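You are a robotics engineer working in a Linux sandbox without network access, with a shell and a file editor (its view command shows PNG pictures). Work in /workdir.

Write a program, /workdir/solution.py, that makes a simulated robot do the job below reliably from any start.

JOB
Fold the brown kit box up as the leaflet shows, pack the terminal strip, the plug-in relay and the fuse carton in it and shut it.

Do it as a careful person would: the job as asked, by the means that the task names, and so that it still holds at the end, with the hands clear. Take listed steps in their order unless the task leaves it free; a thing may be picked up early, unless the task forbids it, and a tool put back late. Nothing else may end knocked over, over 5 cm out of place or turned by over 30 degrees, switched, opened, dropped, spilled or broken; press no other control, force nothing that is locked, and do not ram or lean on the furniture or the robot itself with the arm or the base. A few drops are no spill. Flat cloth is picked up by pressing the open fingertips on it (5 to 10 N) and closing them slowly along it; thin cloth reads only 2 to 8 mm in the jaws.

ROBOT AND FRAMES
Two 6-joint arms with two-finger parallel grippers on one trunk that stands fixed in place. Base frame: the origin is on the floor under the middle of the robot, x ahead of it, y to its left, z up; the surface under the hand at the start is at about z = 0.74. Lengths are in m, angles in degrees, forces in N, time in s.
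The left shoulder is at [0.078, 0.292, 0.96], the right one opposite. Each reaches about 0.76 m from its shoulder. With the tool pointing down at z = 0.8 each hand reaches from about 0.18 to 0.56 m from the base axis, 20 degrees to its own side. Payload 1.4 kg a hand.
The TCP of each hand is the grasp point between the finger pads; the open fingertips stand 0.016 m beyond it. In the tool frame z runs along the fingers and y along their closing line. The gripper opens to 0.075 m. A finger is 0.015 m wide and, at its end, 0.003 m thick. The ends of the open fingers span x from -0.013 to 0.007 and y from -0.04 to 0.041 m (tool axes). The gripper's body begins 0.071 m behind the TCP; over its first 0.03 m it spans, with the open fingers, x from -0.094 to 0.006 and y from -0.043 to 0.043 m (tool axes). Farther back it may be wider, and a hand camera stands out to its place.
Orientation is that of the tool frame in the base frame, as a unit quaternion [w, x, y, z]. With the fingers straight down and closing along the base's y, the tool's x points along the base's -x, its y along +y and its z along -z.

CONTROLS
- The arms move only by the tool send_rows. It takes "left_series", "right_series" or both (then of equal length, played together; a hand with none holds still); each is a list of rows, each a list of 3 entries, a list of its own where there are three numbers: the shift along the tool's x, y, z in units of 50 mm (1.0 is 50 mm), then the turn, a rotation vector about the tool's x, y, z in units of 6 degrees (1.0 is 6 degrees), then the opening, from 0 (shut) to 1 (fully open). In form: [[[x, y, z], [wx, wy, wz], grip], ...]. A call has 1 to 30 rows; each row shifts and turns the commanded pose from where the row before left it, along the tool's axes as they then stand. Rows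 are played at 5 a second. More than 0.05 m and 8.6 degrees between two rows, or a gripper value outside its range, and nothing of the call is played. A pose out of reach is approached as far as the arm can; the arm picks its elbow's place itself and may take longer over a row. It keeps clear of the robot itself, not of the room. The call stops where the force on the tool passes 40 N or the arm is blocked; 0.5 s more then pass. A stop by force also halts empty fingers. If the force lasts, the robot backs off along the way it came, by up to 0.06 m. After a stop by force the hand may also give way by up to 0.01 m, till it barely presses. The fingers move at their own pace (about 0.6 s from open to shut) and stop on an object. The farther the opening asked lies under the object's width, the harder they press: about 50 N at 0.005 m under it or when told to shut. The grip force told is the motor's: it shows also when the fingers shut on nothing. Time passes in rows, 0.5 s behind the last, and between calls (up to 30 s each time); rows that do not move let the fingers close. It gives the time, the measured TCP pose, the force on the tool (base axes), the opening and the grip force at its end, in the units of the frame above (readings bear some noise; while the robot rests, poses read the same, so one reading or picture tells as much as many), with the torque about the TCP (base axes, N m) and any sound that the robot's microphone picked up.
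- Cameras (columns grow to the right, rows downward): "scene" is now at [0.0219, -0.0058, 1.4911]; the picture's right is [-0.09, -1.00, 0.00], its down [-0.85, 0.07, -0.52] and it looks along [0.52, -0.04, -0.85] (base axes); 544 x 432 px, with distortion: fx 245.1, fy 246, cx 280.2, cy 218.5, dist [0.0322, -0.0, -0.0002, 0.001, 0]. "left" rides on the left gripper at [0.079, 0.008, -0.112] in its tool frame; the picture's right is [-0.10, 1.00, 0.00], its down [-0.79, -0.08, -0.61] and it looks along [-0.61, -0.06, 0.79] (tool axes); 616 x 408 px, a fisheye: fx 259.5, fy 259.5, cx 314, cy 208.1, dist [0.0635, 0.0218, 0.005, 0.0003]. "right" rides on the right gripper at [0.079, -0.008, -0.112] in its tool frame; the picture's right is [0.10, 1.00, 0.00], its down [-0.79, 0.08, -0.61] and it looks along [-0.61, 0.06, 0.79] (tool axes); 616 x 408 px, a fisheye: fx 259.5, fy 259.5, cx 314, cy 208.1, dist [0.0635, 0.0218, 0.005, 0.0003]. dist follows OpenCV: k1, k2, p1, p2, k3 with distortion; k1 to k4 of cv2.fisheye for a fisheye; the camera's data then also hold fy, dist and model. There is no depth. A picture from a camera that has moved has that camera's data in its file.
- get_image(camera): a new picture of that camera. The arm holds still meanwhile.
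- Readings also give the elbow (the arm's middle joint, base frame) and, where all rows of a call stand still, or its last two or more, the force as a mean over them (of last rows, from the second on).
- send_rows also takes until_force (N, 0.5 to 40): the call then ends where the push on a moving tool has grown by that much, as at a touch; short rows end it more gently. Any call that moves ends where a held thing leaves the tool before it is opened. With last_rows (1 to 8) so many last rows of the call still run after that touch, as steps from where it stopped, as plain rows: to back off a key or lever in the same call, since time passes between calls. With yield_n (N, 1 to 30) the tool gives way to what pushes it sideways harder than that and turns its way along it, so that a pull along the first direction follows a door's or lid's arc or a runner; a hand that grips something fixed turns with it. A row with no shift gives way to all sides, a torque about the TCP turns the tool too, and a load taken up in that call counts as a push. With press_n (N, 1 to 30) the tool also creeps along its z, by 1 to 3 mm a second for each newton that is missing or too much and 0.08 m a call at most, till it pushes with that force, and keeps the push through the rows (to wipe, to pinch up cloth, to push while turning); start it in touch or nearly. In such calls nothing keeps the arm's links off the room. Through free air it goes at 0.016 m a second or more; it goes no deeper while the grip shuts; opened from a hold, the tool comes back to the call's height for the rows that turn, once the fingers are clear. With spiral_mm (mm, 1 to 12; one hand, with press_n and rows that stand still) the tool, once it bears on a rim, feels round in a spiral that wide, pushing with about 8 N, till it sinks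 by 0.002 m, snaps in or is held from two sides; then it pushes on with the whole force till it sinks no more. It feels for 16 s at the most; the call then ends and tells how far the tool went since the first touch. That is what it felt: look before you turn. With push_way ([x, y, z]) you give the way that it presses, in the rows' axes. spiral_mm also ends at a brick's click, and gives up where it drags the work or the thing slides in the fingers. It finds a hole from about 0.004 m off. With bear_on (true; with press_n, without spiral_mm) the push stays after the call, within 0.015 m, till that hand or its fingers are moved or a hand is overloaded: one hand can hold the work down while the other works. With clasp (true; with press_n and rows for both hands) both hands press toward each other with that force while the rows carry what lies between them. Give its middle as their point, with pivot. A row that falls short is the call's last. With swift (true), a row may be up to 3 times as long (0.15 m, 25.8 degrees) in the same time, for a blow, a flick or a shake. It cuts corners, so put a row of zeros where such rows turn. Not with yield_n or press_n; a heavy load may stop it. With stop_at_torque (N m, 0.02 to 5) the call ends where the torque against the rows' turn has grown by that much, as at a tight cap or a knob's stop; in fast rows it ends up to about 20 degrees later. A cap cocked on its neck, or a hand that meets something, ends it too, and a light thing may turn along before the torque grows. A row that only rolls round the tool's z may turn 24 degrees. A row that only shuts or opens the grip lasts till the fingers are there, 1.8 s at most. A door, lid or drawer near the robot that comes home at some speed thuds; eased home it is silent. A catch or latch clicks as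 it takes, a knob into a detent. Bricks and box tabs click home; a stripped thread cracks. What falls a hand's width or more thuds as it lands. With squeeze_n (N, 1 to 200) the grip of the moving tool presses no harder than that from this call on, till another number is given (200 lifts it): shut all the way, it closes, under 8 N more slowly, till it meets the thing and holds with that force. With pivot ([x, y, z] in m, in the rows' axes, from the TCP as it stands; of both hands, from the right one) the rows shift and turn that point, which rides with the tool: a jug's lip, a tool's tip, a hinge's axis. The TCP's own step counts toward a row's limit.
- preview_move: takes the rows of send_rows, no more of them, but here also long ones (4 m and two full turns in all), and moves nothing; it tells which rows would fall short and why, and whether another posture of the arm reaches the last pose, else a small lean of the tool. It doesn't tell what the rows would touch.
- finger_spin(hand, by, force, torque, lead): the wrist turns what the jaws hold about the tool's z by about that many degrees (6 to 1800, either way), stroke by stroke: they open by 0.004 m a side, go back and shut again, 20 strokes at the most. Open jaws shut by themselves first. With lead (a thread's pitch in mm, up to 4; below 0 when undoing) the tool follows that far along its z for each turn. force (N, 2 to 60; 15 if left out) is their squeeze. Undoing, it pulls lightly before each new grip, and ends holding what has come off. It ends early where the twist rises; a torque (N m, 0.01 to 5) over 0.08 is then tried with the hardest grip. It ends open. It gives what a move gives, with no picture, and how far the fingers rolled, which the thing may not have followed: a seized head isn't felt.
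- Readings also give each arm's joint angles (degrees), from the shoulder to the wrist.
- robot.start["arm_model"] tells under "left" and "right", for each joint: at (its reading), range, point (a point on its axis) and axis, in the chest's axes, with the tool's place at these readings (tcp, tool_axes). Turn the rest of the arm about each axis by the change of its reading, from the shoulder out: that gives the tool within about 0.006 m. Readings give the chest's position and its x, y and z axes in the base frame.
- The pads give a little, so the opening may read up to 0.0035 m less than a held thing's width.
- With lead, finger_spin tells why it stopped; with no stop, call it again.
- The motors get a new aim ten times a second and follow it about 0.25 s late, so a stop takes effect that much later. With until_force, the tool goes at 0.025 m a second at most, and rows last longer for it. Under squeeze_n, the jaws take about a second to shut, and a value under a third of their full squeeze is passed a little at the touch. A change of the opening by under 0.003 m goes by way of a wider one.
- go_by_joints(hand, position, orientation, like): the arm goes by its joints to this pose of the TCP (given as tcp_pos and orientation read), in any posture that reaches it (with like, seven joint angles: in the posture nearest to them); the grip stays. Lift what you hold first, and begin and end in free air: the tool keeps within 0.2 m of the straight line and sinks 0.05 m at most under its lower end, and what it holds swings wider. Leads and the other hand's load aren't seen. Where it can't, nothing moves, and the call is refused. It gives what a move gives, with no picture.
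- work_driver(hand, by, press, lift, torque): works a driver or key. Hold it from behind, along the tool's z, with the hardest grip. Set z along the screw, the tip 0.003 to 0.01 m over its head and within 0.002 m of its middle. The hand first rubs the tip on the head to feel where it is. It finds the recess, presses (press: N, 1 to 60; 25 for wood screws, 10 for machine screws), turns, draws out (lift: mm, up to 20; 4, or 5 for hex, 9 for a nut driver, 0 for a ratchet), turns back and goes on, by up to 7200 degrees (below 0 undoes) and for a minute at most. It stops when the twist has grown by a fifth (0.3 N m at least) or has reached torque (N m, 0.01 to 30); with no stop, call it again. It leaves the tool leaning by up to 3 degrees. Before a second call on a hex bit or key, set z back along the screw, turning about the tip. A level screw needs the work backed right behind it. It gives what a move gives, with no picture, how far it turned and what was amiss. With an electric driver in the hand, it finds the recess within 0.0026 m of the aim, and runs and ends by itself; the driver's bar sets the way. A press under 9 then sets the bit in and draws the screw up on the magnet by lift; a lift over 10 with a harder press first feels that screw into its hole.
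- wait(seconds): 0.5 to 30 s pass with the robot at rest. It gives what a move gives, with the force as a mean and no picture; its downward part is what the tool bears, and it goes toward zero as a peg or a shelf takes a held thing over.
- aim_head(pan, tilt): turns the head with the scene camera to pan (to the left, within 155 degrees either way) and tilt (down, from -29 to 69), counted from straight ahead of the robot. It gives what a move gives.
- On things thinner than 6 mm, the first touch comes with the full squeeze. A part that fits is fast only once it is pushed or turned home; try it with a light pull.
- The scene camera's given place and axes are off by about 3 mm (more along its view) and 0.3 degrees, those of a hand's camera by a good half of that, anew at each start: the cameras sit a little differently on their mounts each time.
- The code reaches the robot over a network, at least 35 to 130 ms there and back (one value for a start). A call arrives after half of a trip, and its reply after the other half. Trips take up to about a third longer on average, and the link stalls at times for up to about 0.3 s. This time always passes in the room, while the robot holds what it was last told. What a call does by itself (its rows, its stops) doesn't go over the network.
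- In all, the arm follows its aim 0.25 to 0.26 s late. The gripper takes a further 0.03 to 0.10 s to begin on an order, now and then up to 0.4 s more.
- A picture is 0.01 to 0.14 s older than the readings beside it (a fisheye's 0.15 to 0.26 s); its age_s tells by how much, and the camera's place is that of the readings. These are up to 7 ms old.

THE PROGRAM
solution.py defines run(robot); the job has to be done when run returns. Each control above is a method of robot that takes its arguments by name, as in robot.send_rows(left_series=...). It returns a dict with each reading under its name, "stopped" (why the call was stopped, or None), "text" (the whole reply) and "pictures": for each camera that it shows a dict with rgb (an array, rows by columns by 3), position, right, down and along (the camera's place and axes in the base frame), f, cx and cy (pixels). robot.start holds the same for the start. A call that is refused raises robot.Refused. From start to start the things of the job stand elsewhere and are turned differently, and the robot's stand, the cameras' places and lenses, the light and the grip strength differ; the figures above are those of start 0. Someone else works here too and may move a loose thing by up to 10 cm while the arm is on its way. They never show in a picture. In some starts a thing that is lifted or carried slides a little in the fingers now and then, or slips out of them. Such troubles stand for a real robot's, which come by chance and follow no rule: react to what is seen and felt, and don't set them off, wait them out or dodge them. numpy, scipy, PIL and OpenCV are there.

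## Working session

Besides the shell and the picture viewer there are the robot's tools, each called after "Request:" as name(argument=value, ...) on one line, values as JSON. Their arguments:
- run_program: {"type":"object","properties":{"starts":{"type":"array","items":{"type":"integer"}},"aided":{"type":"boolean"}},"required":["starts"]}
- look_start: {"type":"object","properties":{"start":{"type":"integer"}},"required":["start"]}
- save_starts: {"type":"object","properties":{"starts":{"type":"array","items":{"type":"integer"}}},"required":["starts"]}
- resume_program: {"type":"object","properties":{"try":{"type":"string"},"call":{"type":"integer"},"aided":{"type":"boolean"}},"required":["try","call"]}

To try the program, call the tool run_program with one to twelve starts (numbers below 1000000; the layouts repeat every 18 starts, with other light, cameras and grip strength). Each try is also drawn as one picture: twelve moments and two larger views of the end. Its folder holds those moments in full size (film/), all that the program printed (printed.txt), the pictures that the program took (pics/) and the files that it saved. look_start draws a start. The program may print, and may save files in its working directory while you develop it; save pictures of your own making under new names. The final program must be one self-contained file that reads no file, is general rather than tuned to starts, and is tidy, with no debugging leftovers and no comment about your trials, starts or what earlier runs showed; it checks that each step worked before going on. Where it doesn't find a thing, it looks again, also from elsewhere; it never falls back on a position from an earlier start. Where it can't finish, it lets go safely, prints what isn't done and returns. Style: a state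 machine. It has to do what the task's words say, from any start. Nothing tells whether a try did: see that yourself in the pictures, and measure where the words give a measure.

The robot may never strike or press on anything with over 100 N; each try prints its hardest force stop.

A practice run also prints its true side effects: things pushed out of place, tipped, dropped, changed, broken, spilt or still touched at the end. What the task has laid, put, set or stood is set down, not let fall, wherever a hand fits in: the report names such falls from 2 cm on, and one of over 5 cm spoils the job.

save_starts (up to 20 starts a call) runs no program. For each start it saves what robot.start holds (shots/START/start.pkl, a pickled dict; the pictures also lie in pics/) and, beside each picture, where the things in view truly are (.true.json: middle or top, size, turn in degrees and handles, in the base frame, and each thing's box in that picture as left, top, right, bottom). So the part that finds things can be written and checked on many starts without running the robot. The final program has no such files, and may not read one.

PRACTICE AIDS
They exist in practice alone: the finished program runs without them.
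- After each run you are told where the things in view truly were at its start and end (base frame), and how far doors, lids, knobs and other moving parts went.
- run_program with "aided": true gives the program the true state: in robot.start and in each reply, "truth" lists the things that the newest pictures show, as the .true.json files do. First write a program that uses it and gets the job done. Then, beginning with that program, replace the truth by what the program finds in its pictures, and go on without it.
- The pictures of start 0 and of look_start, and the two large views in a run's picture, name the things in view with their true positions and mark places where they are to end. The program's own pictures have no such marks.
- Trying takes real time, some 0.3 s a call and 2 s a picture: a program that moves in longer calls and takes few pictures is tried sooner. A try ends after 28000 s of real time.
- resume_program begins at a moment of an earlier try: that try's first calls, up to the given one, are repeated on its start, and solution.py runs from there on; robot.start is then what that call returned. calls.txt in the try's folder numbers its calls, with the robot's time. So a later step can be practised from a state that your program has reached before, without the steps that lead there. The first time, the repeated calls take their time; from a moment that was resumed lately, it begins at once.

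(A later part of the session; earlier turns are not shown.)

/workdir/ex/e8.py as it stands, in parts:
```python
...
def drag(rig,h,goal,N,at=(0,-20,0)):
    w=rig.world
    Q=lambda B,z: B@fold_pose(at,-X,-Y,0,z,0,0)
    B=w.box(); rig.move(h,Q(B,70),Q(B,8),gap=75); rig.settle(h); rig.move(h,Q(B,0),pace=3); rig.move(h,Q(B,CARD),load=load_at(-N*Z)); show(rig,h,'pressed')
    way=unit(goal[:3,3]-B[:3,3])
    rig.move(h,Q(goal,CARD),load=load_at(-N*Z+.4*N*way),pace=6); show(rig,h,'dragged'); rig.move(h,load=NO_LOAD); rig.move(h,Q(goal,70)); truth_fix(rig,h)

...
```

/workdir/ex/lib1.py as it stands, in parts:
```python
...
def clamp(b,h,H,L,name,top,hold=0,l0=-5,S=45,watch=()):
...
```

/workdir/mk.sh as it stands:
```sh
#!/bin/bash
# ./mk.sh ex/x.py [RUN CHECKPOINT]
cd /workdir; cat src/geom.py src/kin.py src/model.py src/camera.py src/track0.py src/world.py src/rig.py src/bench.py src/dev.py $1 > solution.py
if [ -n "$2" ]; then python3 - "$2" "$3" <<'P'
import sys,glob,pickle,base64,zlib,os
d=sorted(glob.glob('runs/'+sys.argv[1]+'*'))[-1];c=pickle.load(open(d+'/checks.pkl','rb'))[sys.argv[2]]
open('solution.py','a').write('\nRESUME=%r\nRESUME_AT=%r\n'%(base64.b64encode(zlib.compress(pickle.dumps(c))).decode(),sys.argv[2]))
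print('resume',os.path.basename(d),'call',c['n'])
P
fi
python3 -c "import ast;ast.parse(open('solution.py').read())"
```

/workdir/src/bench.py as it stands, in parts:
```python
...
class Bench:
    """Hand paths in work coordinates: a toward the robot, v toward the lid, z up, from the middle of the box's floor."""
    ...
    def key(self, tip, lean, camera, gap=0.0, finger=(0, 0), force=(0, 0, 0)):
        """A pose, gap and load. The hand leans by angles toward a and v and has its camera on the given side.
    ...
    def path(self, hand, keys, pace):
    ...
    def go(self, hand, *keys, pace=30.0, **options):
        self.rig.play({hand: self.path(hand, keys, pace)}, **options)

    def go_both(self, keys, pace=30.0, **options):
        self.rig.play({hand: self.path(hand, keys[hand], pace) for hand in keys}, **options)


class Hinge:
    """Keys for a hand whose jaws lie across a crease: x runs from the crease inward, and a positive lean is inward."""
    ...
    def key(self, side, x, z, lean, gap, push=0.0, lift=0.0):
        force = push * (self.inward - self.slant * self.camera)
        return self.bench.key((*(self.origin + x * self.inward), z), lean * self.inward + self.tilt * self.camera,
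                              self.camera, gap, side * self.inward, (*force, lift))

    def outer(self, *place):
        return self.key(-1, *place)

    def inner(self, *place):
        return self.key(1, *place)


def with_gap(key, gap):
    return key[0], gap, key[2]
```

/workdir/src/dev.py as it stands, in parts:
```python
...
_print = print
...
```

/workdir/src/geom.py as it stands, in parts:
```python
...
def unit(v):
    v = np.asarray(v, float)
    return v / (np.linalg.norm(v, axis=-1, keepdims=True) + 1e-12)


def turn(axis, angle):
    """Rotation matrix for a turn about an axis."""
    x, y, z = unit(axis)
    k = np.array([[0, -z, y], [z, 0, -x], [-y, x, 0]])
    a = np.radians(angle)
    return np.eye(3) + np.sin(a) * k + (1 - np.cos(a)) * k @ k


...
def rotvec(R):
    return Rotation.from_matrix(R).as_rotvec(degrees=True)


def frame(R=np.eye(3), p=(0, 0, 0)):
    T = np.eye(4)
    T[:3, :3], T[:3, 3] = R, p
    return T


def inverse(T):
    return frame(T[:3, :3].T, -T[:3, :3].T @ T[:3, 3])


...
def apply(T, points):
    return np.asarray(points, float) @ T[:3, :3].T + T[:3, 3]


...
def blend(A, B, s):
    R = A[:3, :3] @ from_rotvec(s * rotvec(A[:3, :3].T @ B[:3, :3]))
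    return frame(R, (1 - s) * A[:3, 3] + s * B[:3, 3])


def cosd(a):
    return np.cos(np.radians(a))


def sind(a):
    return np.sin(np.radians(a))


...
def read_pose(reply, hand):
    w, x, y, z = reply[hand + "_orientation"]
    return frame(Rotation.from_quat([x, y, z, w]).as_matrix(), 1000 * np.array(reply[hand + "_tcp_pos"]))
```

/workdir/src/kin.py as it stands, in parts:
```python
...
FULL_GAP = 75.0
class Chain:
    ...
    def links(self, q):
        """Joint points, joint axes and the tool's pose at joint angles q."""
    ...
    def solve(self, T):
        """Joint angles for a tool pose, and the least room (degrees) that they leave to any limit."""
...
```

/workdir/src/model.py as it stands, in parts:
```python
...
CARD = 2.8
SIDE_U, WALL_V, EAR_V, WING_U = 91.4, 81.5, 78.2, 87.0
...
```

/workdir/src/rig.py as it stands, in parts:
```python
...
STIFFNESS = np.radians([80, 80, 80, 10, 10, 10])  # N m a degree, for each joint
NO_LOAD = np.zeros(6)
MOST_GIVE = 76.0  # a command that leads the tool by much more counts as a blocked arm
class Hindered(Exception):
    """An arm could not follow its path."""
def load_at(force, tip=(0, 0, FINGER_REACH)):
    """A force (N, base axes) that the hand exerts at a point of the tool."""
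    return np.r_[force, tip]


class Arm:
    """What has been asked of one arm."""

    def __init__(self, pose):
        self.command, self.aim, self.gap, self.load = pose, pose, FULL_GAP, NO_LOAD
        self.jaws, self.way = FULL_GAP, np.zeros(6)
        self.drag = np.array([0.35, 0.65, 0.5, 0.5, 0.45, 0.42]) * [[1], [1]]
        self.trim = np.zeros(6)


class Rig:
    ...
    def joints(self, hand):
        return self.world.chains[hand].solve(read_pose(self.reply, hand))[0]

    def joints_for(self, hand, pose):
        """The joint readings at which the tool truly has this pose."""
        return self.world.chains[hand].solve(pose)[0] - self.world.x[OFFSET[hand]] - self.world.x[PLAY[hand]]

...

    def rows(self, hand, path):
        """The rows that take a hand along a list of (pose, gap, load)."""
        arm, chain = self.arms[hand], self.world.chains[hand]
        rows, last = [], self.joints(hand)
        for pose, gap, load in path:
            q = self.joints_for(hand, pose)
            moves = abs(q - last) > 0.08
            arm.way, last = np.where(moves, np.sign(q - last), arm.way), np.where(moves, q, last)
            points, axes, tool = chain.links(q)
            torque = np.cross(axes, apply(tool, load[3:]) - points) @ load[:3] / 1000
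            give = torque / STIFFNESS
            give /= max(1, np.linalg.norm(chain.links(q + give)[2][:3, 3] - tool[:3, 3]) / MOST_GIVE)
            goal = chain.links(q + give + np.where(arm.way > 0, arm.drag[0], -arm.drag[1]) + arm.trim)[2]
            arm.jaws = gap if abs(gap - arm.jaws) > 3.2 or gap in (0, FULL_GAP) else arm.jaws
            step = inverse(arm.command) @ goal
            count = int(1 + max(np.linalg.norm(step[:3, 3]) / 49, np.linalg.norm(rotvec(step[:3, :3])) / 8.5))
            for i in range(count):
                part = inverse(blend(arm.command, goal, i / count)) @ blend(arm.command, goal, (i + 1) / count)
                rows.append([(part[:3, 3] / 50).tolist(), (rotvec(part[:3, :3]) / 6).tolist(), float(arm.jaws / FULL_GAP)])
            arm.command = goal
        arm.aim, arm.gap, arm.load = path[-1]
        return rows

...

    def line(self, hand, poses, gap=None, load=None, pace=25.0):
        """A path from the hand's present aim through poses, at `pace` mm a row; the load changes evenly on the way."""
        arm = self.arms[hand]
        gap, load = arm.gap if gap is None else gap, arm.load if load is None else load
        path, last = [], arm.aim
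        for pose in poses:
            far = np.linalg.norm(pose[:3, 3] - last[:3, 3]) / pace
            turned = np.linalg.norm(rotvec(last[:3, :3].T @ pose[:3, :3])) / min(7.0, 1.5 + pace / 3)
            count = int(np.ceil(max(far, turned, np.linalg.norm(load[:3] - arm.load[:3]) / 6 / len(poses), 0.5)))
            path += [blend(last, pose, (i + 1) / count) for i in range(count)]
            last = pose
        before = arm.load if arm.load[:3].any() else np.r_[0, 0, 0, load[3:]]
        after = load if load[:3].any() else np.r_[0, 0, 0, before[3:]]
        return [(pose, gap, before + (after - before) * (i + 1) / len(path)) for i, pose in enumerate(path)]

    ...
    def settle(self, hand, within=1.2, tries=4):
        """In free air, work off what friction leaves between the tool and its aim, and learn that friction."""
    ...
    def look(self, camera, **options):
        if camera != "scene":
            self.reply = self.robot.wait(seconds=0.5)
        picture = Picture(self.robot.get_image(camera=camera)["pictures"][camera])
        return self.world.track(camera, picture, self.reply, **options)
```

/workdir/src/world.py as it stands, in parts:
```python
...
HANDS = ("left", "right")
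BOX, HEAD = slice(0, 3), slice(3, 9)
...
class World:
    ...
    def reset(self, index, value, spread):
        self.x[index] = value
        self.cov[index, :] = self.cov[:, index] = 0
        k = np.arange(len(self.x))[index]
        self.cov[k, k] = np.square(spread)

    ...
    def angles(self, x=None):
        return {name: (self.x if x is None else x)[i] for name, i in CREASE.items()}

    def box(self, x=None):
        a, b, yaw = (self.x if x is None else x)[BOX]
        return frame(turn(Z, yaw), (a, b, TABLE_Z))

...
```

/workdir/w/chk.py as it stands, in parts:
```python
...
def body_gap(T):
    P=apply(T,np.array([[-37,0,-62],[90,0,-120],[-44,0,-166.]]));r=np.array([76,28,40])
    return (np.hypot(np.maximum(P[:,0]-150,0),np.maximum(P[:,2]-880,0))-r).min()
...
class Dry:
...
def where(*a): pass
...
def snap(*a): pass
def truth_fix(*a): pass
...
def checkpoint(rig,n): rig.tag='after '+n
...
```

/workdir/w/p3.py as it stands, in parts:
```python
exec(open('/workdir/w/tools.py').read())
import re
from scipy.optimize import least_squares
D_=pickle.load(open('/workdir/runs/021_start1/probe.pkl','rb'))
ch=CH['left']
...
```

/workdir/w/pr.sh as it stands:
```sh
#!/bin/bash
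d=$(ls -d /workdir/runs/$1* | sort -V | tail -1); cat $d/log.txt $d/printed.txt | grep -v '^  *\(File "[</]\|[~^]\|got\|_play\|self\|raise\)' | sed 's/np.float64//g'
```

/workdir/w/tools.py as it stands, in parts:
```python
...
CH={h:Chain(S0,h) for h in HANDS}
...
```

Request:
resume_program(try="033_start1", call=48, aided=true)

```text
start 1: the program ran to its end; ended at 80 s after 25 calls; force stops 0; side effects: none; picture: runs/035_start1/film.png
truly, at the start (base frame, m): brown kit box middle [0.376, 0.073, 0.741], turned -179.0 degrees; terminal strip middle [0.473, 0.29, 0.75], turned 171.0 degrees; brown kit box inside top [0.376, 0.071, 0.743], turned -179.0 degrees; plug-in relay middle [0.428, 0.355, 0.75], turned -50.0 degrees; fuse carton middle [0.4, -0.413, 0.75], turned -79.0 degrees; brown kit box right back ear middle [0.263, -0.035, 0.741], turned to 0.0 degrees (shut 90.0, open 0.0); brown kit box right lid wing middle [0.275, -0.139, 0.741], turned to 0.0 degrees (shut 90.0, open 0.0); brown kit box back wall middle [0.378, -0.033, 0.741], turned to -0.0 degrees (shut 90.0, open 0.0); brown kit box lid middle [0.38, -0.134, 0.741], turned to 0.0 degrees (shut 90.0, open 0.0); brown kit box right side middle [0.26, 0.07, 0.741], turned to 0.0 degrees (shut 90.0, open 0.0); brown kit box lid flap middle [0.382, -0.23, 0.741], turned to 0.0 degrees (shut 90.0, open 0.0); brown kit box left lid wing middle [0.486, -0.134, 0.741], turned to 0.0 degrees (shut 90.0, open 0.0); brown kit box left back ear middle [0.493, -0.03, 0.741], turned to 0.0 degrees (shut 90.0, open 0.0); brown kit box right front ear middle [0.258, 0.178, 0.741], turned to -0.0 degrees (shut 90.0, open 0.0); brown kit box left side middle [0.491, 0.075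, 0.741], turned to 0.0 degrees (shut 90.0, open 0.0); brown kit box front wall middle [0.373, 0.178, 0.741], turned to -0.0 degrees (shut 90.0, open 0.0)
truly, at the end (base frame, m): brown kit box middle [0.382, 0.055, 0.742], turned -179.0 degrees; brown kit box inside top [0.382, 0.053, 0.743], turned -179.0 degrees; fuse carton middle [0.4, -0.413, 0.75], turned -79.0 degrees; brown kit box left side middle [0.497, 0.057, 0.747], turned to 13.7 degrees (shut 90.0, open 0.0); brown kit box left front ear middle [0.495, 0.164, 0.747], turned to 0.0 degrees (shut 90.0, open 0.0); brown kit box back wall middle [0.384, -0.051, 0.742], turned to -0.0 degrees (shut 90.0, open 0.0); brown kit box lid middle [0.386, -0.151, 0.741], turned to 0.0 degrees (shut 90.0, open 0.0); brown kit box left back ear middle [0.499, -0.048, 0.747], turned to 0.0 degrees (shut 90.0, open 0.0); brown kit box front wall middle [0.381, 0.161, 0.742], turned to 0.1 degrees (shut 90.0, open 0.0); brown kit box left lid wing middle [0.492, -0.153, 0.742], turned to 0.1 degrees (shut 90.0, open 0.0); leaflet middle [0.673, 0.026, 0.873], turned -86.0 degrees; brown kit box wall top middle [0.38, 0.188, 0.742], turned to 0.2 degrees (shut 90.0, open 0.0); brown kit box right lid wing middle [0.281, -0.156, 0.742], turned to 0.2 degrees (shut 90.0, open 0.0); brown kit box right back ear middle [0.269, -0.052, 0.742], turned to 0.1 degrees (shut 90.0, open 0.0); brown kit box inner wall middle [0.38, 0.215, 0.742], turned to -0.0 degrees (shut 90.0, open 0.0); brown kit box lid flap middle [0.388, -0.247, 0.742], turned to 0.1 degrees (shut 90.0, open 0.0)
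truly, parts that move: brown kit box right back ear turns from 90 (shut) to 0 (open) degrees: 0 at the start, 0 to 0.1 on the way, 0.1 at the end; brown kit box right lid wing turns from 90 (shut) to 0 (open) degrees: 0 at the start, 0 to 0.2 on the way, 0.2 at the end; brown kit box back wall turns from 90 (shut) to 0 (open) degrees: -0 at the start, -0 to -0 on the way, -0 at the end; brown kit box lid turns from 90 (shut) to 0 (open) degrees: 0 at the start, 0 to 0 on the way, 0 at the end; brown kit box right side turns from 90 (shut) to 0 (open) degrees: 0 at the start, 0 to 0 on the way, 0 at the end; brown kit box lid flap turns from 90 (shut) to 0 (open) degrees: 0 at the start, 0 to 0.1 on the way, 0.1 at the end; brown kit box left lid wing turns from 90 (shut) to 0 (open) degrees: 0 at the start, 0 to 0.1 on the way, 0.1 at the end; brown kit box left back ear turns from 90 (shut) to 0 (open) degrees: 0 at the start, 0 to 0 on the way, 0 at the end
```

```bash
cd /workdir; w/pr.sh
```

```text
#58 down left tip [-69.9 -47.    3.6] off [-1.1 -2.  -0.4] gap 73.9 q [ 25  64  57  56  77 -64]
#59 squeezed left tip [-72.3 -46.8   2.5] off [-3.4 -1.8 -1.5] gap 61.0 q [ 25  61  63  51  77 -64]
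#60 lean 15 g 67 left tip [-71.8 -43.6   2.4] off [-3.   1.4 -2.2] gap 57.1 q [ 28  45  93  21  85 -62]
#61  left truth ([0.396, 0.052, 0.741], 179.0, 0) {'s-': 32.3}
#62 lean 28 g 64 left tip [-69.3 -43.8  -0.7] off [-0.4  1.2 -5.8] gap 41.2 q [ 32  39 110  -1  92 -62]
#63  left truth ([0.39, 0.052, 0.741], 180.0, 0) {'s-': 13.8}
#64 lean 38 g 60 left tip [-50.4 -50.2 -12.1] off [ 18.5  -5.2 -17.4] gap 0.0 q [ 35  38 121 -14  98 -62]
#65  left truth ([0.385, 0.055, 0.741], -179.0, 0) {'s-': 13.8}
#66 lean 45 g 57 left tip [-50.1 -51.3 -14.7] off [ 18.7  -6.3 -20.2] gap 0.0 q [ 37  39 126 -25 104 -62]
#67  left truth ([0.383, 0.056, 0.741], -179.0, 0) {'s-': 13.8}
#69  left truth ([0.383, 0.056, 0.741], -179.0, 0) {'s-': 13.7}
#71  left truth ([0.382, 0.055, 0.742], -179.0, 0) {'s-': 13.7}
== checkpoint c1 at call 73
```

```bash
cd /workdir; ls runs/035_start1/pics | head -20; cat w/zoom.py; tail -30 runs/035_start1/calls.txt | cut -c1-150; python3 w/zoom.py 035 120 60 500 330 1.4 3 0 1 2 3 4 5
```

```text
062_left.json
062_left.png
070_left.json
070_left.png
077_left.json
077_left.png
080_left.json
080_left.png
082_left.json
082_left.png
084_left.json
084_left.png
087_left.json
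087_left.png
089_left.json
089_left.png
091_left.json
091_left.png
import sys,cv2,numpy as np,glob,os
# zoom.py run x0 y0 x1 y1 scale cols idx-range(list position)
d=sorted(glob.glob(f'/workdir/runs/{sys.argv[1]}*'))[-1];x0,y0,x1,y1=map(int,sys.argv[2:6]);sc=float(sys.argv[6]);cols=int(sys.argv[7])
fs=sorted(glob.glob(d+'/pics/*.png'));sel=[]
for a in sys.argv[8:]: sel+=eval('fs[%s]'%a) if ':' in a else [fs[int(a)]]
ims=[]
for f in sel:
    im=cv2.imread(f)
    if 'scene' not in f: im=cv2.rotate(im,cv2.ROTATE_180)
    im=cv2.resize((255*(im[y0:y1,x0:x1]/255.)**.65).astype(np.uint8),None,fx=sc,fy=sc,interpolation=cv2.INTER_CUBIC)
    cv2.putText(im,os.path.basename(f)[:-4],(5,18),0,0.6,(0,255,255),2);ims.append(im)
while len(ims)%cols: ims.append(ims[0]*0)
cv2.imwrite('/workdir/w/m.png',np.vstack([np.hstack(ims[i:i+cols]) for i in range(0,len(ims),cols)]))
44 48.3 s get_image
45 51.0 s send_rows
46 51.1 s get_image
47 52.2 s wait
48 52.3 s get_image
49 53.2 s send_rows
50 54.2 s send_rows
51 55.2 s send_rows
52 56.3 s send_rows
53 57.3 s send_rows
54 58.4 s wait
55 58.5 s get_image
56 60.2 s send_rows
57 61.2 s send_rows
58 63.2 s send_rows
59 64.6 s send_rows
60 66.8 s send_rows
61 66.9 s get_image
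62 68.4 s send_rows
63 68.5 s get_image
64 70.6 s send_rows
65 70.7 s get_image
66 71.7 s send_rows
67 71.8 s get_image
68 75.5 s wait
69 75.6 s get_image
70 78.8 s send_rows
71 78.9 s get_image
72 80.0 s wait
73 80.1 s get_image
```

View /workdir/w/m.png

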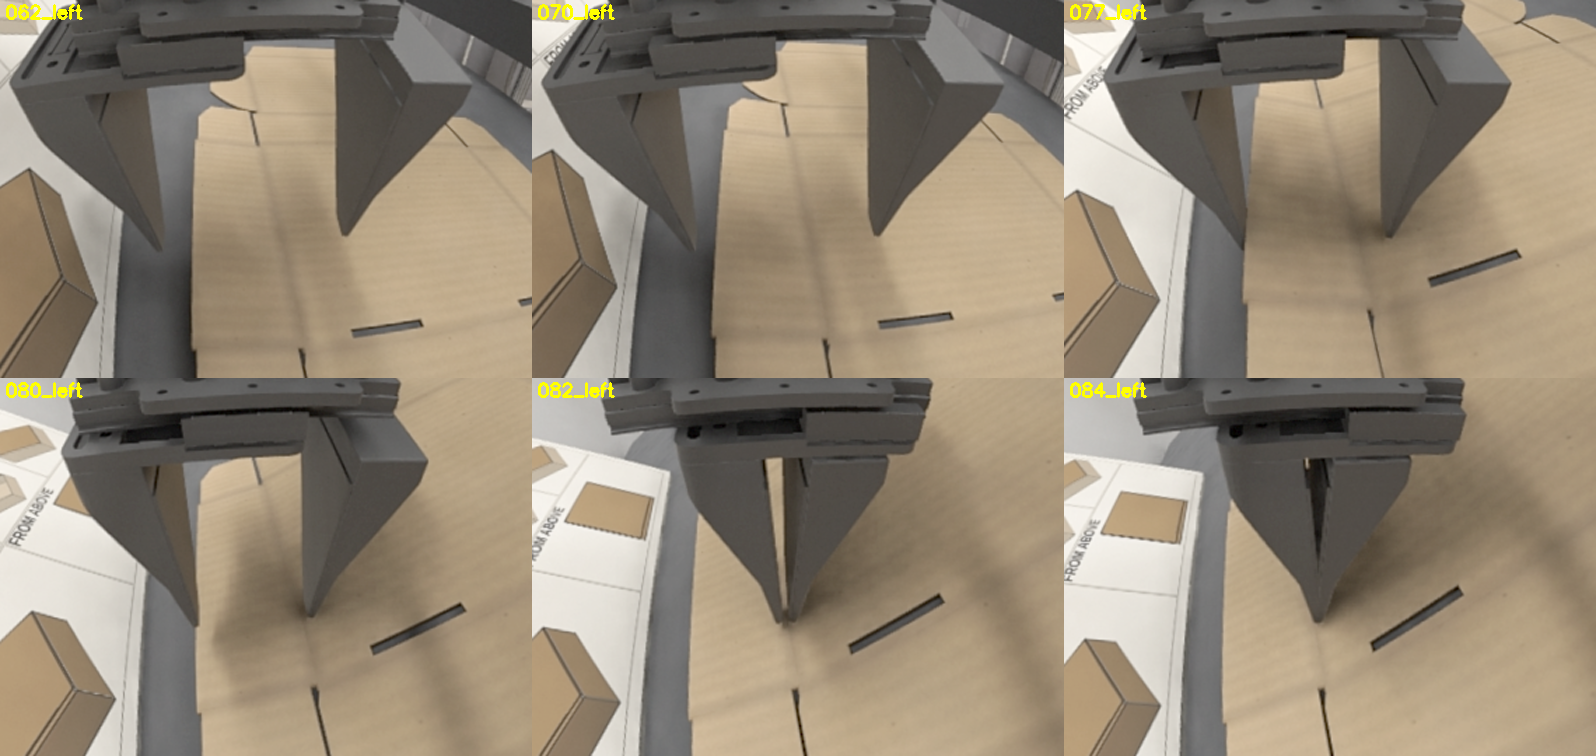

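```bash
cd /workdir; cat > ex/e12.py <<'E'
@guarded
def run(rig,w):
    b=Bench(rig); h,o=b.fore,b.aft
    s=-1
    name=('side',s*b.near); H=Hinge(b,(s*SIDE_U,-45),-s*A,-V,18,.25)
    clamp(b,h,H,48,name,100,0,l0=-15,watch=(30,55,80)); checkpoint(rig,'c1')
    if w.angles()[name]>15: clamp(b,h,H,48,name,135,20,watch=(70,100)); checkpoint(rig,'c2')
E
cat ex/lib1.py ex/e12.py > ex/cur.py; ./mk.sh ex/cur.py 035 c1
```

```text
resume 035_start1 call 73
```

Request:
resume_program(try="035_start1", call=73, aided=true)

```text
start 1: the program ran to its end; ended at 101 s after 17 calls; force stops 0; side effects: none; picture: runs/036_start1/film.png
truly, at the start (base frame, m): brown kit box middle [0.376, 0.073, 0.741], turned -179.0 degrees; terminal strip middle [0.473, 0.29, 0.75], turned 171.0 degrees; brown kit box inside top [0.376, 0.071, 0.743], turned -179.0 degrees; plug-in relay middle [0.428, 0.355, 0.75], turned -50.0 degrees; fuse carton middle [0.4, -0.413, 0.75], turned -79.0 degrees; brown kit box right back ear middle [0.263, -0.035, 0.741], turned to 0.0 degrees (shut 90.0, open 0.0); brown kit box right lid wing middle [0.275, -0.139, 0.741], turned to 0.0 degrees (shut 90.0, open 0.0); brown kit box back wall middle [0.378, -0.033, 0.741], turned to -0.0 degrees (shut 90.0, open 0.0); brown kit box lid middle [0.38, -0.134, 0.741], turned to 0.0 degrees (shut 90.0, open 0.0); brown kit box right side middle [0.26, 0.07, 0.741], turned to 0.0 degrees (shut 90.0, open 0.0); brown kit box lid flap middle [0.382, -0.23, 0.741], turned to 0.0 degrees (shut 90.0, open 0.0); brown kit box left lid wing middle [0.486, -0.134, 0.741], turned to 0.0 degrees (shut 90.0, open 0.0); brown kit box left back ear middle [0.493, -0.03, 0.741], turned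 to 0.0 degrees (shut 90.0, open 0.0); brown kit box right front ear middle [0.258, 0.178, 0.741], turned to -0.0 degrees (shut 90.0, open 0.0); brown kit box left side middle [0.491, 0.075, 0.741], turned to 0.0 degrees (shut 90.0, open 0.0); brown kit box front wall middle [0.373, 0.178, 0.741], turned to -0.0 degrees (shut 90.0, open 0.0)
truly, at the end (base frame, m): brown kit box middle [0.396, 0.05, 0.743], turned -179.0 degrees; terminal strip middle [0.473, 0.29, 0.75], turned 171.0 degrees; brown kit box inside top [0.396, 0.049, 0.744], turned -179.0 degrees; fuse carton middle [0.4, -0.413, 0.75], turned -79.0 degrees; brown kit box left side middle [0.499, 0.053, 0.765], turned to 58.6 degrees (shut 90.0, open 0.0); brown kit box left front ear middle [0.497, 0.16, 0.764], turned to 0.0 degrees (shut 90.0, open 0.0); brown kit box back wall middle [0.398, -0.055, 0.743], turned to -0.0 degrees (shut 90.0, open 0.0); brown kit box lid middle [0.4, -0.156, 0.743], turned to -0.0 degrees (shut 90.0, open 0.0); brown kit box front wall middle [0.393, 0.156, 0.743], turned to 0.2 degrees (shut 90.0, open 0.0); brown kit box wall top middle [0.393, 0.183, 0.743], turned to 0.2 degrees (shut 90.0, open 0.0); brown kit box left back ear middle [0.502, -0.053, 0.764], turned to 0.0 degrees (shut 90.0, open 0.0); brown kit box inner wall middle [0.392, 0.21, 0.743], turned to -0.0 degrees (shut 90.0, open 0.0); brown kit box right lid wing middle [0.295, -0.161, 0.742], turned to 0.2 degrees (shut 90.0, open 0.0); brown kit box left lid wing middle [0.506, -0.157, 0.744], turned to 0.1 degrees (shut 90.0, open 0.0); leaflet middle [0.673, 0.026, 0.873], turned -86.0 degrees; brown kit box right back ear middle [0.283, -0.057, 0.742], turned to 0.2 degrees (shut 90.0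, open 0.0)
truly, parts that move: brown kit box right back ear turns from 90 (shut) to 0 (open) degrees: 0 at the start, 0 to 0.2 on the way, 0.2 at the end; brown kit box right lid wing turns from 90 (shut) to 0 (open) degrees: 0 at the start, 0 to 0.2 on the way, 0.2 at the end; brown kit box back wall turns from 90 (shut) to 0 (open) degrees: -0 at the start, -0 to -0 on the way, -0 at the end; brown kit box lid turns from 90 (shut) to 0 (open) degrees: 0 at the start, 0 to 0 on the way, -0 at the end; brown kit box right side turns from 90 (shut) to 0 (open) degrees: 0 at the start, 0 to 0 on the way, 0 at the end; brown kit box lid flap turns from 90 (shut) to 0 (open) degrees: 0 at the start, 0 to 0.1 on the way, 0.1 at the end; brown kit box left lid wing turns from 90 (shut) to 0 (open) degrees: 0 at the start, 0 to 0.1 on the way, 0.1 at the end; brown kit box left back ear turns from 90 (shut) to 0 (open) degrees: 0 at the start, 0 to 0 on the way, 0 at the end
```

```bash
cd /workdir; w/pr.sh
```

```text
#87 bite e 11.8 left tip [-135.6  -45.3    2.2] off [-0.2 -0.3 -0.1] gap 29.7 q [ 20  79  27  80  66 -66]
#88 a 35 grip 12.5 left tip [-146.6  -36.4   26.5] off [-18.    8.6   9.1] gap 10.1 q [ 20  80  20  81  66 -65]
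#89  left truth ([0.402, 0.05, 0.741], 180.0, 0) {'s-': 43.7}
   !! call 90 stopped stopped in row 3 (left hand): the held thing left the tool; the commanded pose is now the measured one
ine 917, in run
    clamp(b,h,H,48,name,100,0,l0=-15,watch=(30,55,80)); checkpoint(rig,'c1')
  File "solution.py", line 891, in clamp
    if any(a-8<t<=a for t in watch): b.go(h,*keys,pace=7); keys=[]; where(b,h,f'a {a:.0f} grip {rig.reply[h+"_gripper_force"]}'); snap(rig,h)
  File "solution.py", line 661, in go
  File "solution.py", line 756, in _logged
  File "solution.py", line 580, in play
<run_path>.Hindered: stopped in row 3 (left hand): the held thing left the tool; the commanded pose is now the measured one
```

```bash
cd /workdir; python3 - <<'E'
s=open('src/rig.py').read()
a=s.index('    def rows(self, hand, path):'); b=s.index('    def line(self, hand')
s=s[:a]+'''    def commands(self, hand, path):
        """The commanded poses and openings that take a hand along a list of (pose, gap, load)."""
        arm, chain = self.arms[hand], self.world.chains[hand]
        commands, last = [], self.joints(hand)
        for pose, gap, load in path:
            q = self.joints_for(hand, pose)
            moves = abs(q - last) > 0.08
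            arm.way, last = np.where(moves, np.sign(q - last), arm.way), np.where(moves, q, last)
            points, axes, tool = chain.links(q)
            give = np.cross(axes, apply(tool, load[3:]) - points) @ load[:3] / 1000 / STIFFNESS
            give /= max(1, np.linalg.norm(chain.links(q + give)[2][:3, 3] - tool[:3, 3]) / MOST_GIVE)
            arm.jaws = gap if abs(gap - arm.jaws) > 3.2 or gap in (0, FULL_GAP) else arm.jaws
            commands.append((chain.links(q + give + np.where(arm.way > 0, arm.drag[0], -arm.drag[1]))[2], arm.jaws))
        arm.aim, arm.gap, arm.load = path[-1]
        return commands

    def play(self, paths, rest=0, carrying=False, **options):
        """Move hands along their paths together. Card that shifts in the jaws ends a call, which is then taken up again."""
        commands = {hand: self.commands(hand, path) for hand, path in paths.items()}
        count, done = max(map(len, commands.values())) + rest, 0
        while done < count:
            series, reached = {hand + "_series": [] for hand in paths}, []
            while done < count and len(reached) < 26:
                goals = {hand: commands[hand][min(done, len(commands[hand]) - 1)] for hand in paths}
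                parts = max(row_count(self.arms[hand].command, goals[hand][0]) for hand in paths)
                for hand, (pose, gap) in goals.items():
                    series[hand + "_series"] += rows_between(self.arms[hand].command, pose, gap, parts)
                    self.arms[hand].command = pose
                done += 1
                reached += [done] * parts
            self.reply = self.robot.send_rows(**series, **options)
            stop = self.reply["stopped"]
            if stop or "out of reach" in self.reply["text"]:
                for hand in paths:
                    self.arms[hand].command = read_pose(self.reply, hand)
                row = re.search(r"row (\\d+).*held thing left", stop or "")
                if carrying or not row:
                    for hand in paths:
                        self.arms[hand].aim, self.arms[hand].load = self.tool(hand), NO_LOAD
                    raise Hindered(stop or "a pose is out of reach")
                done = min(reached[min(int(row[1]), len(reached)) - 1], count - 1)

'''+s[b:]
s=s.replace('''class Arm:''','''def row_count(start, end):
    step = inverse(start) @ end
    return int(1 + max(np.linalg.norm(step[:3, 3]) / 49, np.linalg.norm(rotvec(step[:3, :3])) / 8.5))


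def rows_between(start, end, gap, count):
    steps = [inverse(blend(start, end, i / count)) @ blend(start, end, (i + 1) / count) for i in range(count)]
    return [[(step[:3, 3] / 50).tolist(), (rotvec(step[:3, :3]) / 6).tolist(), float(gap / FULL_GAP)] for step in steps]


class Arm:''').replace("        self.trim = np.zeros(6)\n","")
open('src/rig.py','w').write(s)
s=open('src/geom.py').read(); open('src/geom.py','w').write('import re\n\n'+s)
E
cat > ex/lib2.py <<'E'
def standby(b,h,v=0,gap=75,z=110): return b.key((0,v+b.own[h][1]*150,z),15*b.own[h],b.own[h],gap)
def pin(b,h,p,lean,N=15,side=(0,0),camera=None,gap=0):
    K=lambda z,f=(0,0,0): b.key((*p,z),lean,b.own[h] if camera is None else camera,gap,force=f)
    b.go(h,K(90),K(10)); b.go(h,K(2),K(CARD,(*side,-N)),pace=4); where(b,h,'pin')
    return lambda: b.go(h,K(CARD),K(100))
def prise(b,h,H,L,a0,N=22):
    rig=b.rig; d=70-L*cosd(a0); top=L*sind(a0); S,lean=(14,22) if top<4 else (8,30)
    b.go(h,H.inner(d,top+28,-4,75)); rig.settle(h); rig.look(h)
    b.go(h,H.inner(d,9,-4,75),pace=8); rig.settle(h)
    b.go(h,H.inner(d,2,-4,75),H.inner(d,CARD,-4.5,75,0,-N),pace=3); where(b,h,'down')
    rig.arms[h].gap=0
    b.go(h,with_gap(H.inner(d,CARD,-3,71,0,-N),0),rest=3,squeeze_n=S); where(b,h,'squeezed'); g=rig.gap(h)
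    b.go(h,with_gap(H.inner(d,CARD,lean,g-2,0,-N),0),pace=4); where(b,h,'leant'); snap(rig,h)
    rig.arms[h].gap=rig.gap(h)
    b.go(h,H.inner(d,CARD,lean*.5,75,0,-N),H.inner(d,CARD,0,75),H.inner(d-3,60,-4,75),pace=12); truth_fix(rig,h)
def bite(H,L,a,lean,e,down=2,push=0,at=(0,0)):
    s=min(a-lean,90)
    x=-L*cosd(a)-1.4*sind(a)-e*sind(lean); z=0.4+L*sind(a)-1.4*cosd(a)-e*cosd(lean)
    g=(e*cosd(s)+CARD)/sind(s); k=H.outer(x+at[0],max(z+at[1],0),lean,min(75,g),push,-down)
    return with_gap(k,float(np.clip(g-6,0,75)))
def grab(b,h,H,L,a0,ez=None):
    rig=b.rig; l0=np.clip(a0-33,-20,-4); ez=L*sind(a0); e=min(ez/cosd(l0),0.55*L); x0=-L*cosd(a0)-1.4*sind(a0)-e*sind(l0); z0=max(ez-e*cosd(l0)-1,0)
    g0=min(75,(e*cosd(a0-l0)+CARD)/sind(a0-l0)+18)
    b.go(h,H.outer(x0-8,ez+24,l0,g0)); rig.settle(h); rig.look(h)
    b.go(h,H.outer(x0-8,z0+4,l0,g0),pace=8); rig.settle(h)
    f=-3*(z0<1)
    b.go(h,H.outer(x0-7,z0,l0,g0,0,f),H.outer(x0,z0,l0,g0-14,0,f),pace=4,squeeze_n=50); where(b,h,f'bite e {e:.1f} lean {l0:.0f}')
    return l0,e
def clamp(b,h,H,L,a0,hold):
    rig=b.rig; l0,e=grab(b,h,H,L,a0); top=138 if e>17 else 105
    b.go(h,*[bite(H,L,a,max(l0,a-90),e) for a in list(np.arange(a0+5,top,8))+[top]],pace=7); where(b,h,'top'); snap(rig,h)
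    rig.robot.wait(seconds=hold if top>130 else 1); snap(rig,h)
    back=85 if top>130 else 70
    b.go(h,*[bite(H,L,a,max(l0,a-90),e,1) for a in np.linspace(top,back,5)[1:]],pace=9); where(b,h,'back')
    l1=max(l0,back-90); x1=-L*cosd(back)-(12 if top>130 else 24)
    b.go(h,H.outer(x1,L*sind(back)-e,l1,45),H.outer(x1,L+25,l1,45),pace=12); truth_fix(rig,h)
def fold(b,h,H,L,name,hold=30):
    for i in range(7):
        a=b.world.angles()[name]
        if a>70: break
        if L*sind(a)<9: prise(b,h,H,L,a)
        else: clamp(b,h,H,L,a,hold)
    b.go(h,standby(b,h,0 if h==b.fore else 120))
def shift(b,x,y,yaw=180,vs=(-105,206),N=6):
    rig=b.rig; w=b.world; goal=frame(turn(Z,yaw),(x,y,740))
    def G(B,z,f=0):
        out={}
        for h,v in zip((b.fore,b.aft),vs):
            k=b.key((0,v,z),10*b.own[h],unit(b.own[h]+.7*A)); way=unit(apply(goal,[0,v,0])-apply(w.box(),[0,v,0]))
            out[h]=[(B@inverse(w.box())@k[0],0,load_at(f*(.5*way-Z)))]
        return out
    B=w.box(); b.go_both(G(B,90)); b.go_both(G(B,10)); b.go_both({h:G(B,2)[h]+G(blend(B,goal,.03),CARD,N)[h] for h in HANDS},pace=4)
    b.go_both(G(goal,CARD,N),pace=8); b.go_both({h:G(goal,CARD)[h]+G(goal,90)[h] for h in HANDS})
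    w.reset(BOX,[x,y,yaw],[6,6,3]); b.go_both({b.fore:[standby(b,b.fore)],b.aft:[standby(b,b.aft,120)]}); truth_fix(rig,b.fore)
E
cat > ex/e13.py <<'E'
@guarded
def run(rig,w):
    b=Bench(rig); h,o=b.fore,b.aft
    for s,x in ((-1,345),(1,405)):
        shift(b,x,50); checkpoint(rig,f'at{s}')
        name=('side',s*b.near); H=Hinge(b,(s*SIDE_U,-30),-s*A,-V,12)
        fold(b,h,H,48,name); checkpoint(rig,f'side{s}')
E
cat ex/lib2.py ex/e13.py > ex/cur.py; ./mk.sh ex/cur.py 025 station
```

```text
resume 025_start1 call 34
```

Request:
resume_program(try="025_start1", call=34, aided=true)

```text
start 1: the program ran to its end; ended at 237 s after 136 calls; force stops 0; side effects: kit box right side is still touched; picture: runs/037_start1/film.png
truly, at the start (base frame, m): brown kit box middle [0.376, 0.073, 0.741], turned -179.0 degrees; terminal strip middle [0.473, 0.29, 0.75], turned 171.0 degrees; brown kit box inside top [0.376, 0.071, 0.743], turned -179.0 degrees; plug-in relay middle [0.428, 0.355, 0.75], turned -50.0 degrees; fuse carton middle [0.4, -0.413, 0.75], turned -79.0 degrees; brown kit box right back ear middle [0.263, -0.035, 0.741], turned to 0.0 degrees (shut 90.0, open 0.0); brown kit box right lid wing middle [0.275, -0.139, 0.741], turned to 0.0 degrees (shut 90.0, open 0.0); brown kit box back wall middle [0.378, -0.033, 0.741], turned to -0.0 degrees (shut 90.0, open 0.0); brown kit box lid middle [0.38, -0.134, 0.741], turned to 0.0 degrees (shut 90.0, open 0.0); brown kit box right side middle [0.26, 0.07, 0.741], turned to 0.0 degrees (shut 90.0, open 0.0); brown kit box lid flap middle [0.382, -0.23, 0.741], turned to 0.0 degrees (shut 90.0, open 0.0); brown kit box left lid wing middle [0.486, -0.134, 0.741],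 turned to 0.0 degrees (shut 90.0, open 0.0); brown kit box left back ear middle [0.493, -0.03, 0.741], turned to 0.0 degrees (shut 90.0, open 0.0); brown kit box right front ear middle [0.258, 0.178, 0.741], turned to -0.0 degrees (shut 90.0, open 0.0); brown kit box left side middle [0.491, 0.075, 0.741], turned to 0.0 degrees (shut 90.0, open 0.0); brown kit box front wall middle [0.373, 0.178, 0.741], turned to -0.0 degrees (shut 90.0, open 0.0)
truly, at the end (base frame, m): brown kit box middle [0.437, 0.044, 0.742], turned 180.0 degrees; brown kit box inside top [0.437, 0.042, 0.743], turned 180.0 degrees; plug-in relay middle [0.428, 0.355, 0.75], turned -50.0 degrees; fuse carton middle [0.4, -0.413, 0.75], turned -79.0 degrees; brown kit box right side middle [0.361, 0.044, 0.761], turned to 129.7 degrees (shut 90.0, open 0.0); brown kit box right front ear middle [0.362, 0.152, 0.761], turned to 0.1 degrees (shut 90.0, open 0.0); brown kit box front wall middle [0.438, 0.15, 0.743], turned to 0.2 degrees (shut 90.0, open 0.0); brown kit box wall top middle [0.438, 0.177, 0.743], turned to 0.1 degrees (shut 90.0, open 0.0); brown kit box lid flap middle [0.436, -0.258, 0.742], turned to 0.1 degrees (shut 90.0, open 0.0); brown kit box right back ear middle [0.361, -0.061, 0.76], turned to -0.2 degrees (shut 90.0, open 0.0); brown kit box lid middle [0.436, -0.162, 0.742], turned to -0.0 degrees (shut 90.0, open 0.0); brown kit box inner wall middle [0.438, 0.204, 0.743], turned to -0.0 degrees (shut 90.0, open 0.0); brown kit box right lid wing middle [0.331, -0.165, 0.742], turned to 0.3 degrees (shut 90.0, open 0.0); brown kit box back wall middle [0.437, -0.062, 0.741], turned to 0.3 degrees (shut 90.0, open 0.0); brown kit box left side middle [0.533, 0.043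, 0.766], turned to 80.6 degrees (shut 90.0, open 0.0); brown kit box left front ear middle [0.534, 0.151, 0.766], turned to -1.1 degrees (shut 90.0, open 0.0)
truly, parts that move: brown kit box right back ear turns from 90 (shut) to 0 (open) degrees: 0 at the start, -0.2 to 0.9 on the way, -0.2 at the end; brown kit box right lid wing turns from 90 (shut) to 0 (open) degrees: 0 at the start, 0 to 0.3 on the way, 0.3 at the end; brown kit box back wall turns from 90 (shut) to 0 (open) degrees: -0 at the start, -0.3 to 0.9 on the way, 0.3 at the end; brown kit box lid turns from 90 (shut) to 0 (open) degrees: 0 at the start, -0.1 to 0.1 on the way, -0 at the end; brown kit box right side turns from 90 (shut) to 0 (open) degrees: 0 at the start, 0 to 129.7 on the way, 129.7 at the end; brown kit box lid flap turns from 90 (shut) to 0 (open) degrees: 0 at the start, 0 to 0.1 on the way, 0.1 at the end; brown kit box left lid wing turns from 90 (shut) to 0 (open) degrees: 0 at the start, 0 to 0.8 on the way, 0.8 at the end; brown kit box left back ear turns from 90 (shut) to 0 (open) degrees: 0 at the start, -3.2 to 0 on the way, -1.2 at the end
```

```bash
cd /workdir; w/pr.sh
```

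```text
#41  left truth ([0.352, 0.051, 0.742], 180.0, 0) {}
== checkpoint at-1 at call 43
#53 down left tip [-70.  -33.7   2.3] off [-0.6 -3.7 -1.8] gap 73.9 q [ 29  55  74  47  77 -60]
#54 squeezed left tip [-72.4 -33.7   1.5] off [-3.  -3.7 -2.4] gap 64.7 q [ 29  54  77  44  78 -60]
#55 leant left tip [-66.9 -31.5   0.2] off [ 2.5 -1.5 -4.6] gap 42.6 q [ 36  37 112   6  91 -56]
#56  left truth ([0.355, 0.051, 0.741], 179.0, 0) {'s-': 5.1}
#58  left truth ([0.354, 0.051, 0.741], 179.0, 0) {'s-': 5.1}
#65 down left tip [-68.9 -32.5   3.1] off [ 0.3 -2.5 -0.9] gap 74.2 q [ 29  56  73  48  77 -60]
#66 squeezed left tip [-72.7 -32.3   2.3] off [-3.5 -2.3 -1.7] gap 59.4 q [ 29  54  77  44  78 -60]
#67 leant left tip [-67.  -28.2  -0.9] off [ 2.2  1.8 -6. ] gap 36.1 q [ 38  35 120  -7  96 -56]
#68  left truth ([0.351, 0.052, 0.741], 180.0, 0) {'s-': 9.8}
#70  left truth ([0.349, 0.052, 0.741], -180.0, 0) {'s-': 9.8}
#84 down left tip [-69.7 -33.9   2.6] off [-1.  -3.9 -1.4] gap 73.9 q [ 29  54  76  46  78 -59]
#85 squeezed left tip [-71.8 -33.9   2.3] off [-3.1 -3.9 -1.7] gap 63.6 q [ 29  52  80  43  78 -59]
#86 leant left tip [-61.2 -33.   -3.5] off [ 7.5 -3.  -8.6] gap 28.6 q [ 38  34 121  -6  96 -55]
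#87  left truth ([0.34, 0.053, 0.741], -179.0, 0) {'s-': 18.3}
#89  left truth ([0.338, 0.053, 0.742], -179.0, 0) {'s-': 18.3}
#97 bite e 15.6 lean -15 left tip [-138.6  -28.2    3.7] off [-5.2  1.8  2. ] gap 33.3 q [ 26  64  57  64  71 -60]
#98 top left tip [-86.8 -25.3  41.2] off [-2.5  4.7  7.3] gap 2.0 q [ 35  31 111  16  87 -52]
#99  left truth ([0.338, 0.053, 0.741], -178.0, 0) {'s-': 104.6}
#101  left truth ([0.338, 0.053, 0.741], -178.0, 0) {'s-': 104.7}
#102 back left tip [-104.1  -28.9   38. ] off [1.1 1.1 6.3] gap 2.0 q [ 27  57  63  66  69 -59]
#104  left truth ([0.339, 0.053, 0.741], -178.0, 0) {'s-': 56.1}
#114 bite e 26.4 lean -4 left tip [-117.7  -29.8   13.9] off [-0.2  0.2  0.2] gap 22.1 q [ 29  49  82  44  75 -57]
#115 top left tip [-72.7 -24.7  14.6] off [ 3.6  5.3 -4. ] gap 2.2 q [ 48  35 137 -35 114 -51]
#116  left truth ([0.332, 0.046, 0.743], -176.0, 1) {'back': 0.9, 's-': 136.4, 'fe-': -1.5, 'be-': -2.1}
#118  left truth ([0.332, 0.046, 0.742], -176.0, 1) {'back': 0.7, 's-': 136.7, 'fe-': -3.1, 'be-': -3.2}
#119 back left tip [-92.3 -32.9  19.6] off [ 2.8 -2.9 -3.4] gap 2.2 q [ 30  46  87  42  76 -56]
#121  left truth ([0.336, 0.053, 0.742], -178.0, 0) {'s-': 81.4, 'fe-': -1.2, 'be-': -1.2}
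== checkpoint side-1 at call 124
#131  left truth ([0.397, 0.051, 0.742], 180.0, 0) {'s-': 81.1, 'fe-': -1.2}
== checkpoint at1 at call 133
#138 down left tip [ 75.5 -33.4   3.8] off [ 6.1 -3.4 -0.3] gap 73.9 q [ 46  26 129  13  81 -41]
#139 squeezed left tip [ 77.1 -34.4   1.8] off [ 7.7 -4.4 -2.2] gap 65.5 q [ 46  27 127  15  80 -42]
#140 leant left tip [ 76.3 -35.5   1.9] off [ 6.9 -5.5 -2.9] gap 59.9 q [ 37  42 100  49  66 -52]
#141  left truth ([0.396, 0.051, 0.741], 180.0, 0) {'s+': 34.0, 'be+': 0.9}
#143  left truth ([0.398, 0.051, 0.742], 180.0, 0) {'s+': 11.4, 'be+': 0.9}
#154 bite e 10.1 lean -20 left tip [139.5 -35.    2.3] off [ 4.2 -5.   0.3] gap 26.3 q [ 57  20 142  -4  98 -35]
#155 top left tip [ 80.5 -32.7  37.6] off [-2.5 -2.7 -1.6] gap 7.8 q [ 37  35 102  45  70 -51]
#156  left truth ([0.431, 0.05, 0.742], -178.0, 0) {'s+': 68.8, 'be+': 0.9, 'w-': 0.8}
#158  left truth ([0.431, 0.05, 0.741], -178.0, 0) {'s+': 68.9, 'be+': 0.9, 'w-': 0.8}
#159 back left tip [107.3 -31.1  35.5] off [ 1.6 -1.1 -2. ] gap 5.6 q [ 54  15 138   4  97 -38]
#161  left truth ([0.416, 0.054, 0.742], -178.0, 0) {'s+': 35.5, 'be+': 0.9, 'w-': 0.8}
#169 bite e 26.4 lean -4 left tip [131.4 -32.    2.6] off [ 2.  -2.   0.8] gap 40.9 q [ 44  27 125  14  82 -42]
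   !! call 170 left hand out of reach, approached as far as the arm can row 19 (row 19: joint 4 at its end (1 is at the shoulder); short by 0.003 m and 3.0 degrees)
^^^^^^^^^^
  File "solution.py", line 931, in run
    fold(b,h,H,48,name); checkpoint(rig,f'side{s}')
  File "solution.py", line 912, in fold
    else: clamp(b,h,H,L,a,hold)
  File "solution.py", line 901, in clamp
    b.go(h,*[bite(H,L,a,max(l0,a-90),e) for a in list(np.arange(a0+5,top,8))+[top]],pace=7); where(b,h,'top'); snap(rig,h)
  File "solution.py", line 681, in go
  File "solution.py", line 776, in _logged
  File "solution.py", line 599, in play
<run_path>.Hindered: a pose is out of reach
```

```bash
cd /workdir; cat > w/t4.py <<'E'
exec(open('/workdir/w/chk.py').read().split("if __name__")[0]); exec(open('/workdir/ex/lib2.py').read())
for name,box,h,org,L,s in (('near side',(405,50,180),'left',(SIDE_U,-30),48,1),('far side',(345,50,180),'left',(-SIDE_U,-30),48,-1),('near wing',(400,50,180),'right',(WING_U,215),40,1),('far wing',(350,50,180),'right',(-WING_U,215),40,-1)):
  rig=Dry(box); b=Bench(rig)
  for tilt in (5,12,20,28,35):
    H=Hinge(b,org,-s*A,b.own[h],tilt); out=[]
    for k in (H.inner(23,CARD,-4,75),H.inner(23,CARD,28,60),bite(H,L,12,-20,10),bite(H,L,138,48,25)):
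        q,r=CH[h].solve(k[0]); out.append(f'{r:4.0f} b{body_gap(k[0]):4.0f} q3 {q[2]:3.0f} q4 {q[3]:3.0f}')
    _print(name,tilt,' | '.join(out))
E
python3 w/t4.py
```

```text
near side 5   55 b  68 q3 120 q4  22 |   22 b 122 q3  82 q4  66 |   41 b  26 q3 134 q4   6 |  -18 b 164 q3  32 q4 106
near side 12   49 b  67 q3 126 q4  15 |   27 b 123 q3  88 q4  61 |   34 b  25 q3 141 q4  -3 |  -13 b 166 q3  41 q4 101
near side 20   43 b  67 q3 132 q4   7 |   33 b 124 q3  93 q4  55 |   28 b  24 q3 147 q4 -13 |   -7 b 168 q3  49 q4  95
near side 28   37 b  67 q3 138 q4  -1 |   38 b 125 q3  99 q4  50 |   22 b  24 q3 153 q4 -23 |   -2 b 169 q3  56 q4  90
near side 35   33 b  67 q3 142 q4  -8 |   43 b 124 q3 104 q4  45 |   17 b  25 q3 158 q4 -32 |    3 b 169 q3  63 q4  85
far side 5   34 b 230 q3  69 q4  54 |   62 b 167 q3 113 q4   5 |  -41 b 272 q3  14 q4  95 |   45 b  92 q3 130 q4 -27
far side 12   41 b 231 q3  76 q4  47 |   57 b 167 q3 118 q4  -1 |  -22 b 273 q3  14 q4  93 |   41 b  91 q3 134 q4 -34
far side 20   47 b 231 q3  83 q4  41 |   52 b 167 q3 123 q4  -8 |    6 b 274 q3  30 q4  82 |   36 b  90 q3 139 q4 -41
far side 28   53 b 231 q3  88 q4  35 |   48 b 168 q3 127 q4 -14 |   15 b 274 q3  45 q4  73 |   32 b  91 q3 143 q4 -48
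far side 35   53 b 231 q3  93 q4  30 |   45 b 170 q3 130 q4 -20 |   22 b 273 q3  53 q4  66 |   30 b  93 q3 145 q4 -54
near wing 5   40 b  67 q3 135 q4  16 |   26 b 121 q3  97 q4  62 |   25 b  33 q3 150 q4  -4 |   -4 b 158 q3  64 q4  92
near wing 12   36 b  67 q3 139 q4  11 |   29 b 123 q3 100 q4  59 |   20 b  32 q3 155 q4 -11 |   -2 b 159 q3  66 q4  90
near wing 20   32 b  67 q3 143 q4   6 |   32 b 124 q3 103 q4  56 |   15 b  32 q3 160 q4 -18 |    0 b 161 q3  69 q4  88
near wing 28   29 b  67 q3 146 q4   2 |   34 b 124 q3 106 q4  54 |   11 b  31 q3 164 q4 -24 |    3 b 162 q3  72 q4  85
near wing 35   27 b  67 q3 148 q4  -1 |   36 b 124 q3 109 q4  52 |    9 b  32 q3 166 q4 -29 |    5 b 162 q3  75 q4  83
far wing 5   41 b 231 q3  85 q4  47 |   48 b 168 q3 127 q4  -3 |    7 b 265 q3  45 q4  81 |   30 b  99 q3 145 q4 -43
far wing 12   44 b 231 q3  89 q4  44 |   45 b 167 q3 130 q4  -8 |   11 b 266 q3  51 q4  77 |   27 b  97 q3 148 q4 -49
far wing 20   45 b 231 q3  92 q4  40 |   41 b 168 q3 134 q4 -12 |   15 b 266 q3  56 q4  73 |   25 b  97 q3 150 q4 -54
far wing 28   42 b 231 q3  95 q4  37 |   39 b 169 q3 136 q4 -16 |   18 b 267 q3  61 q4  70 |   22 b  97 q3 153 q4 -59
far wing 35   39 b 231 q3  97 q4  36 |   38 b 170 q3 137 q4 -18 |   20 b 266 q3  64 q4  68 |   21 b 100 q3 154 q4 -62
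```

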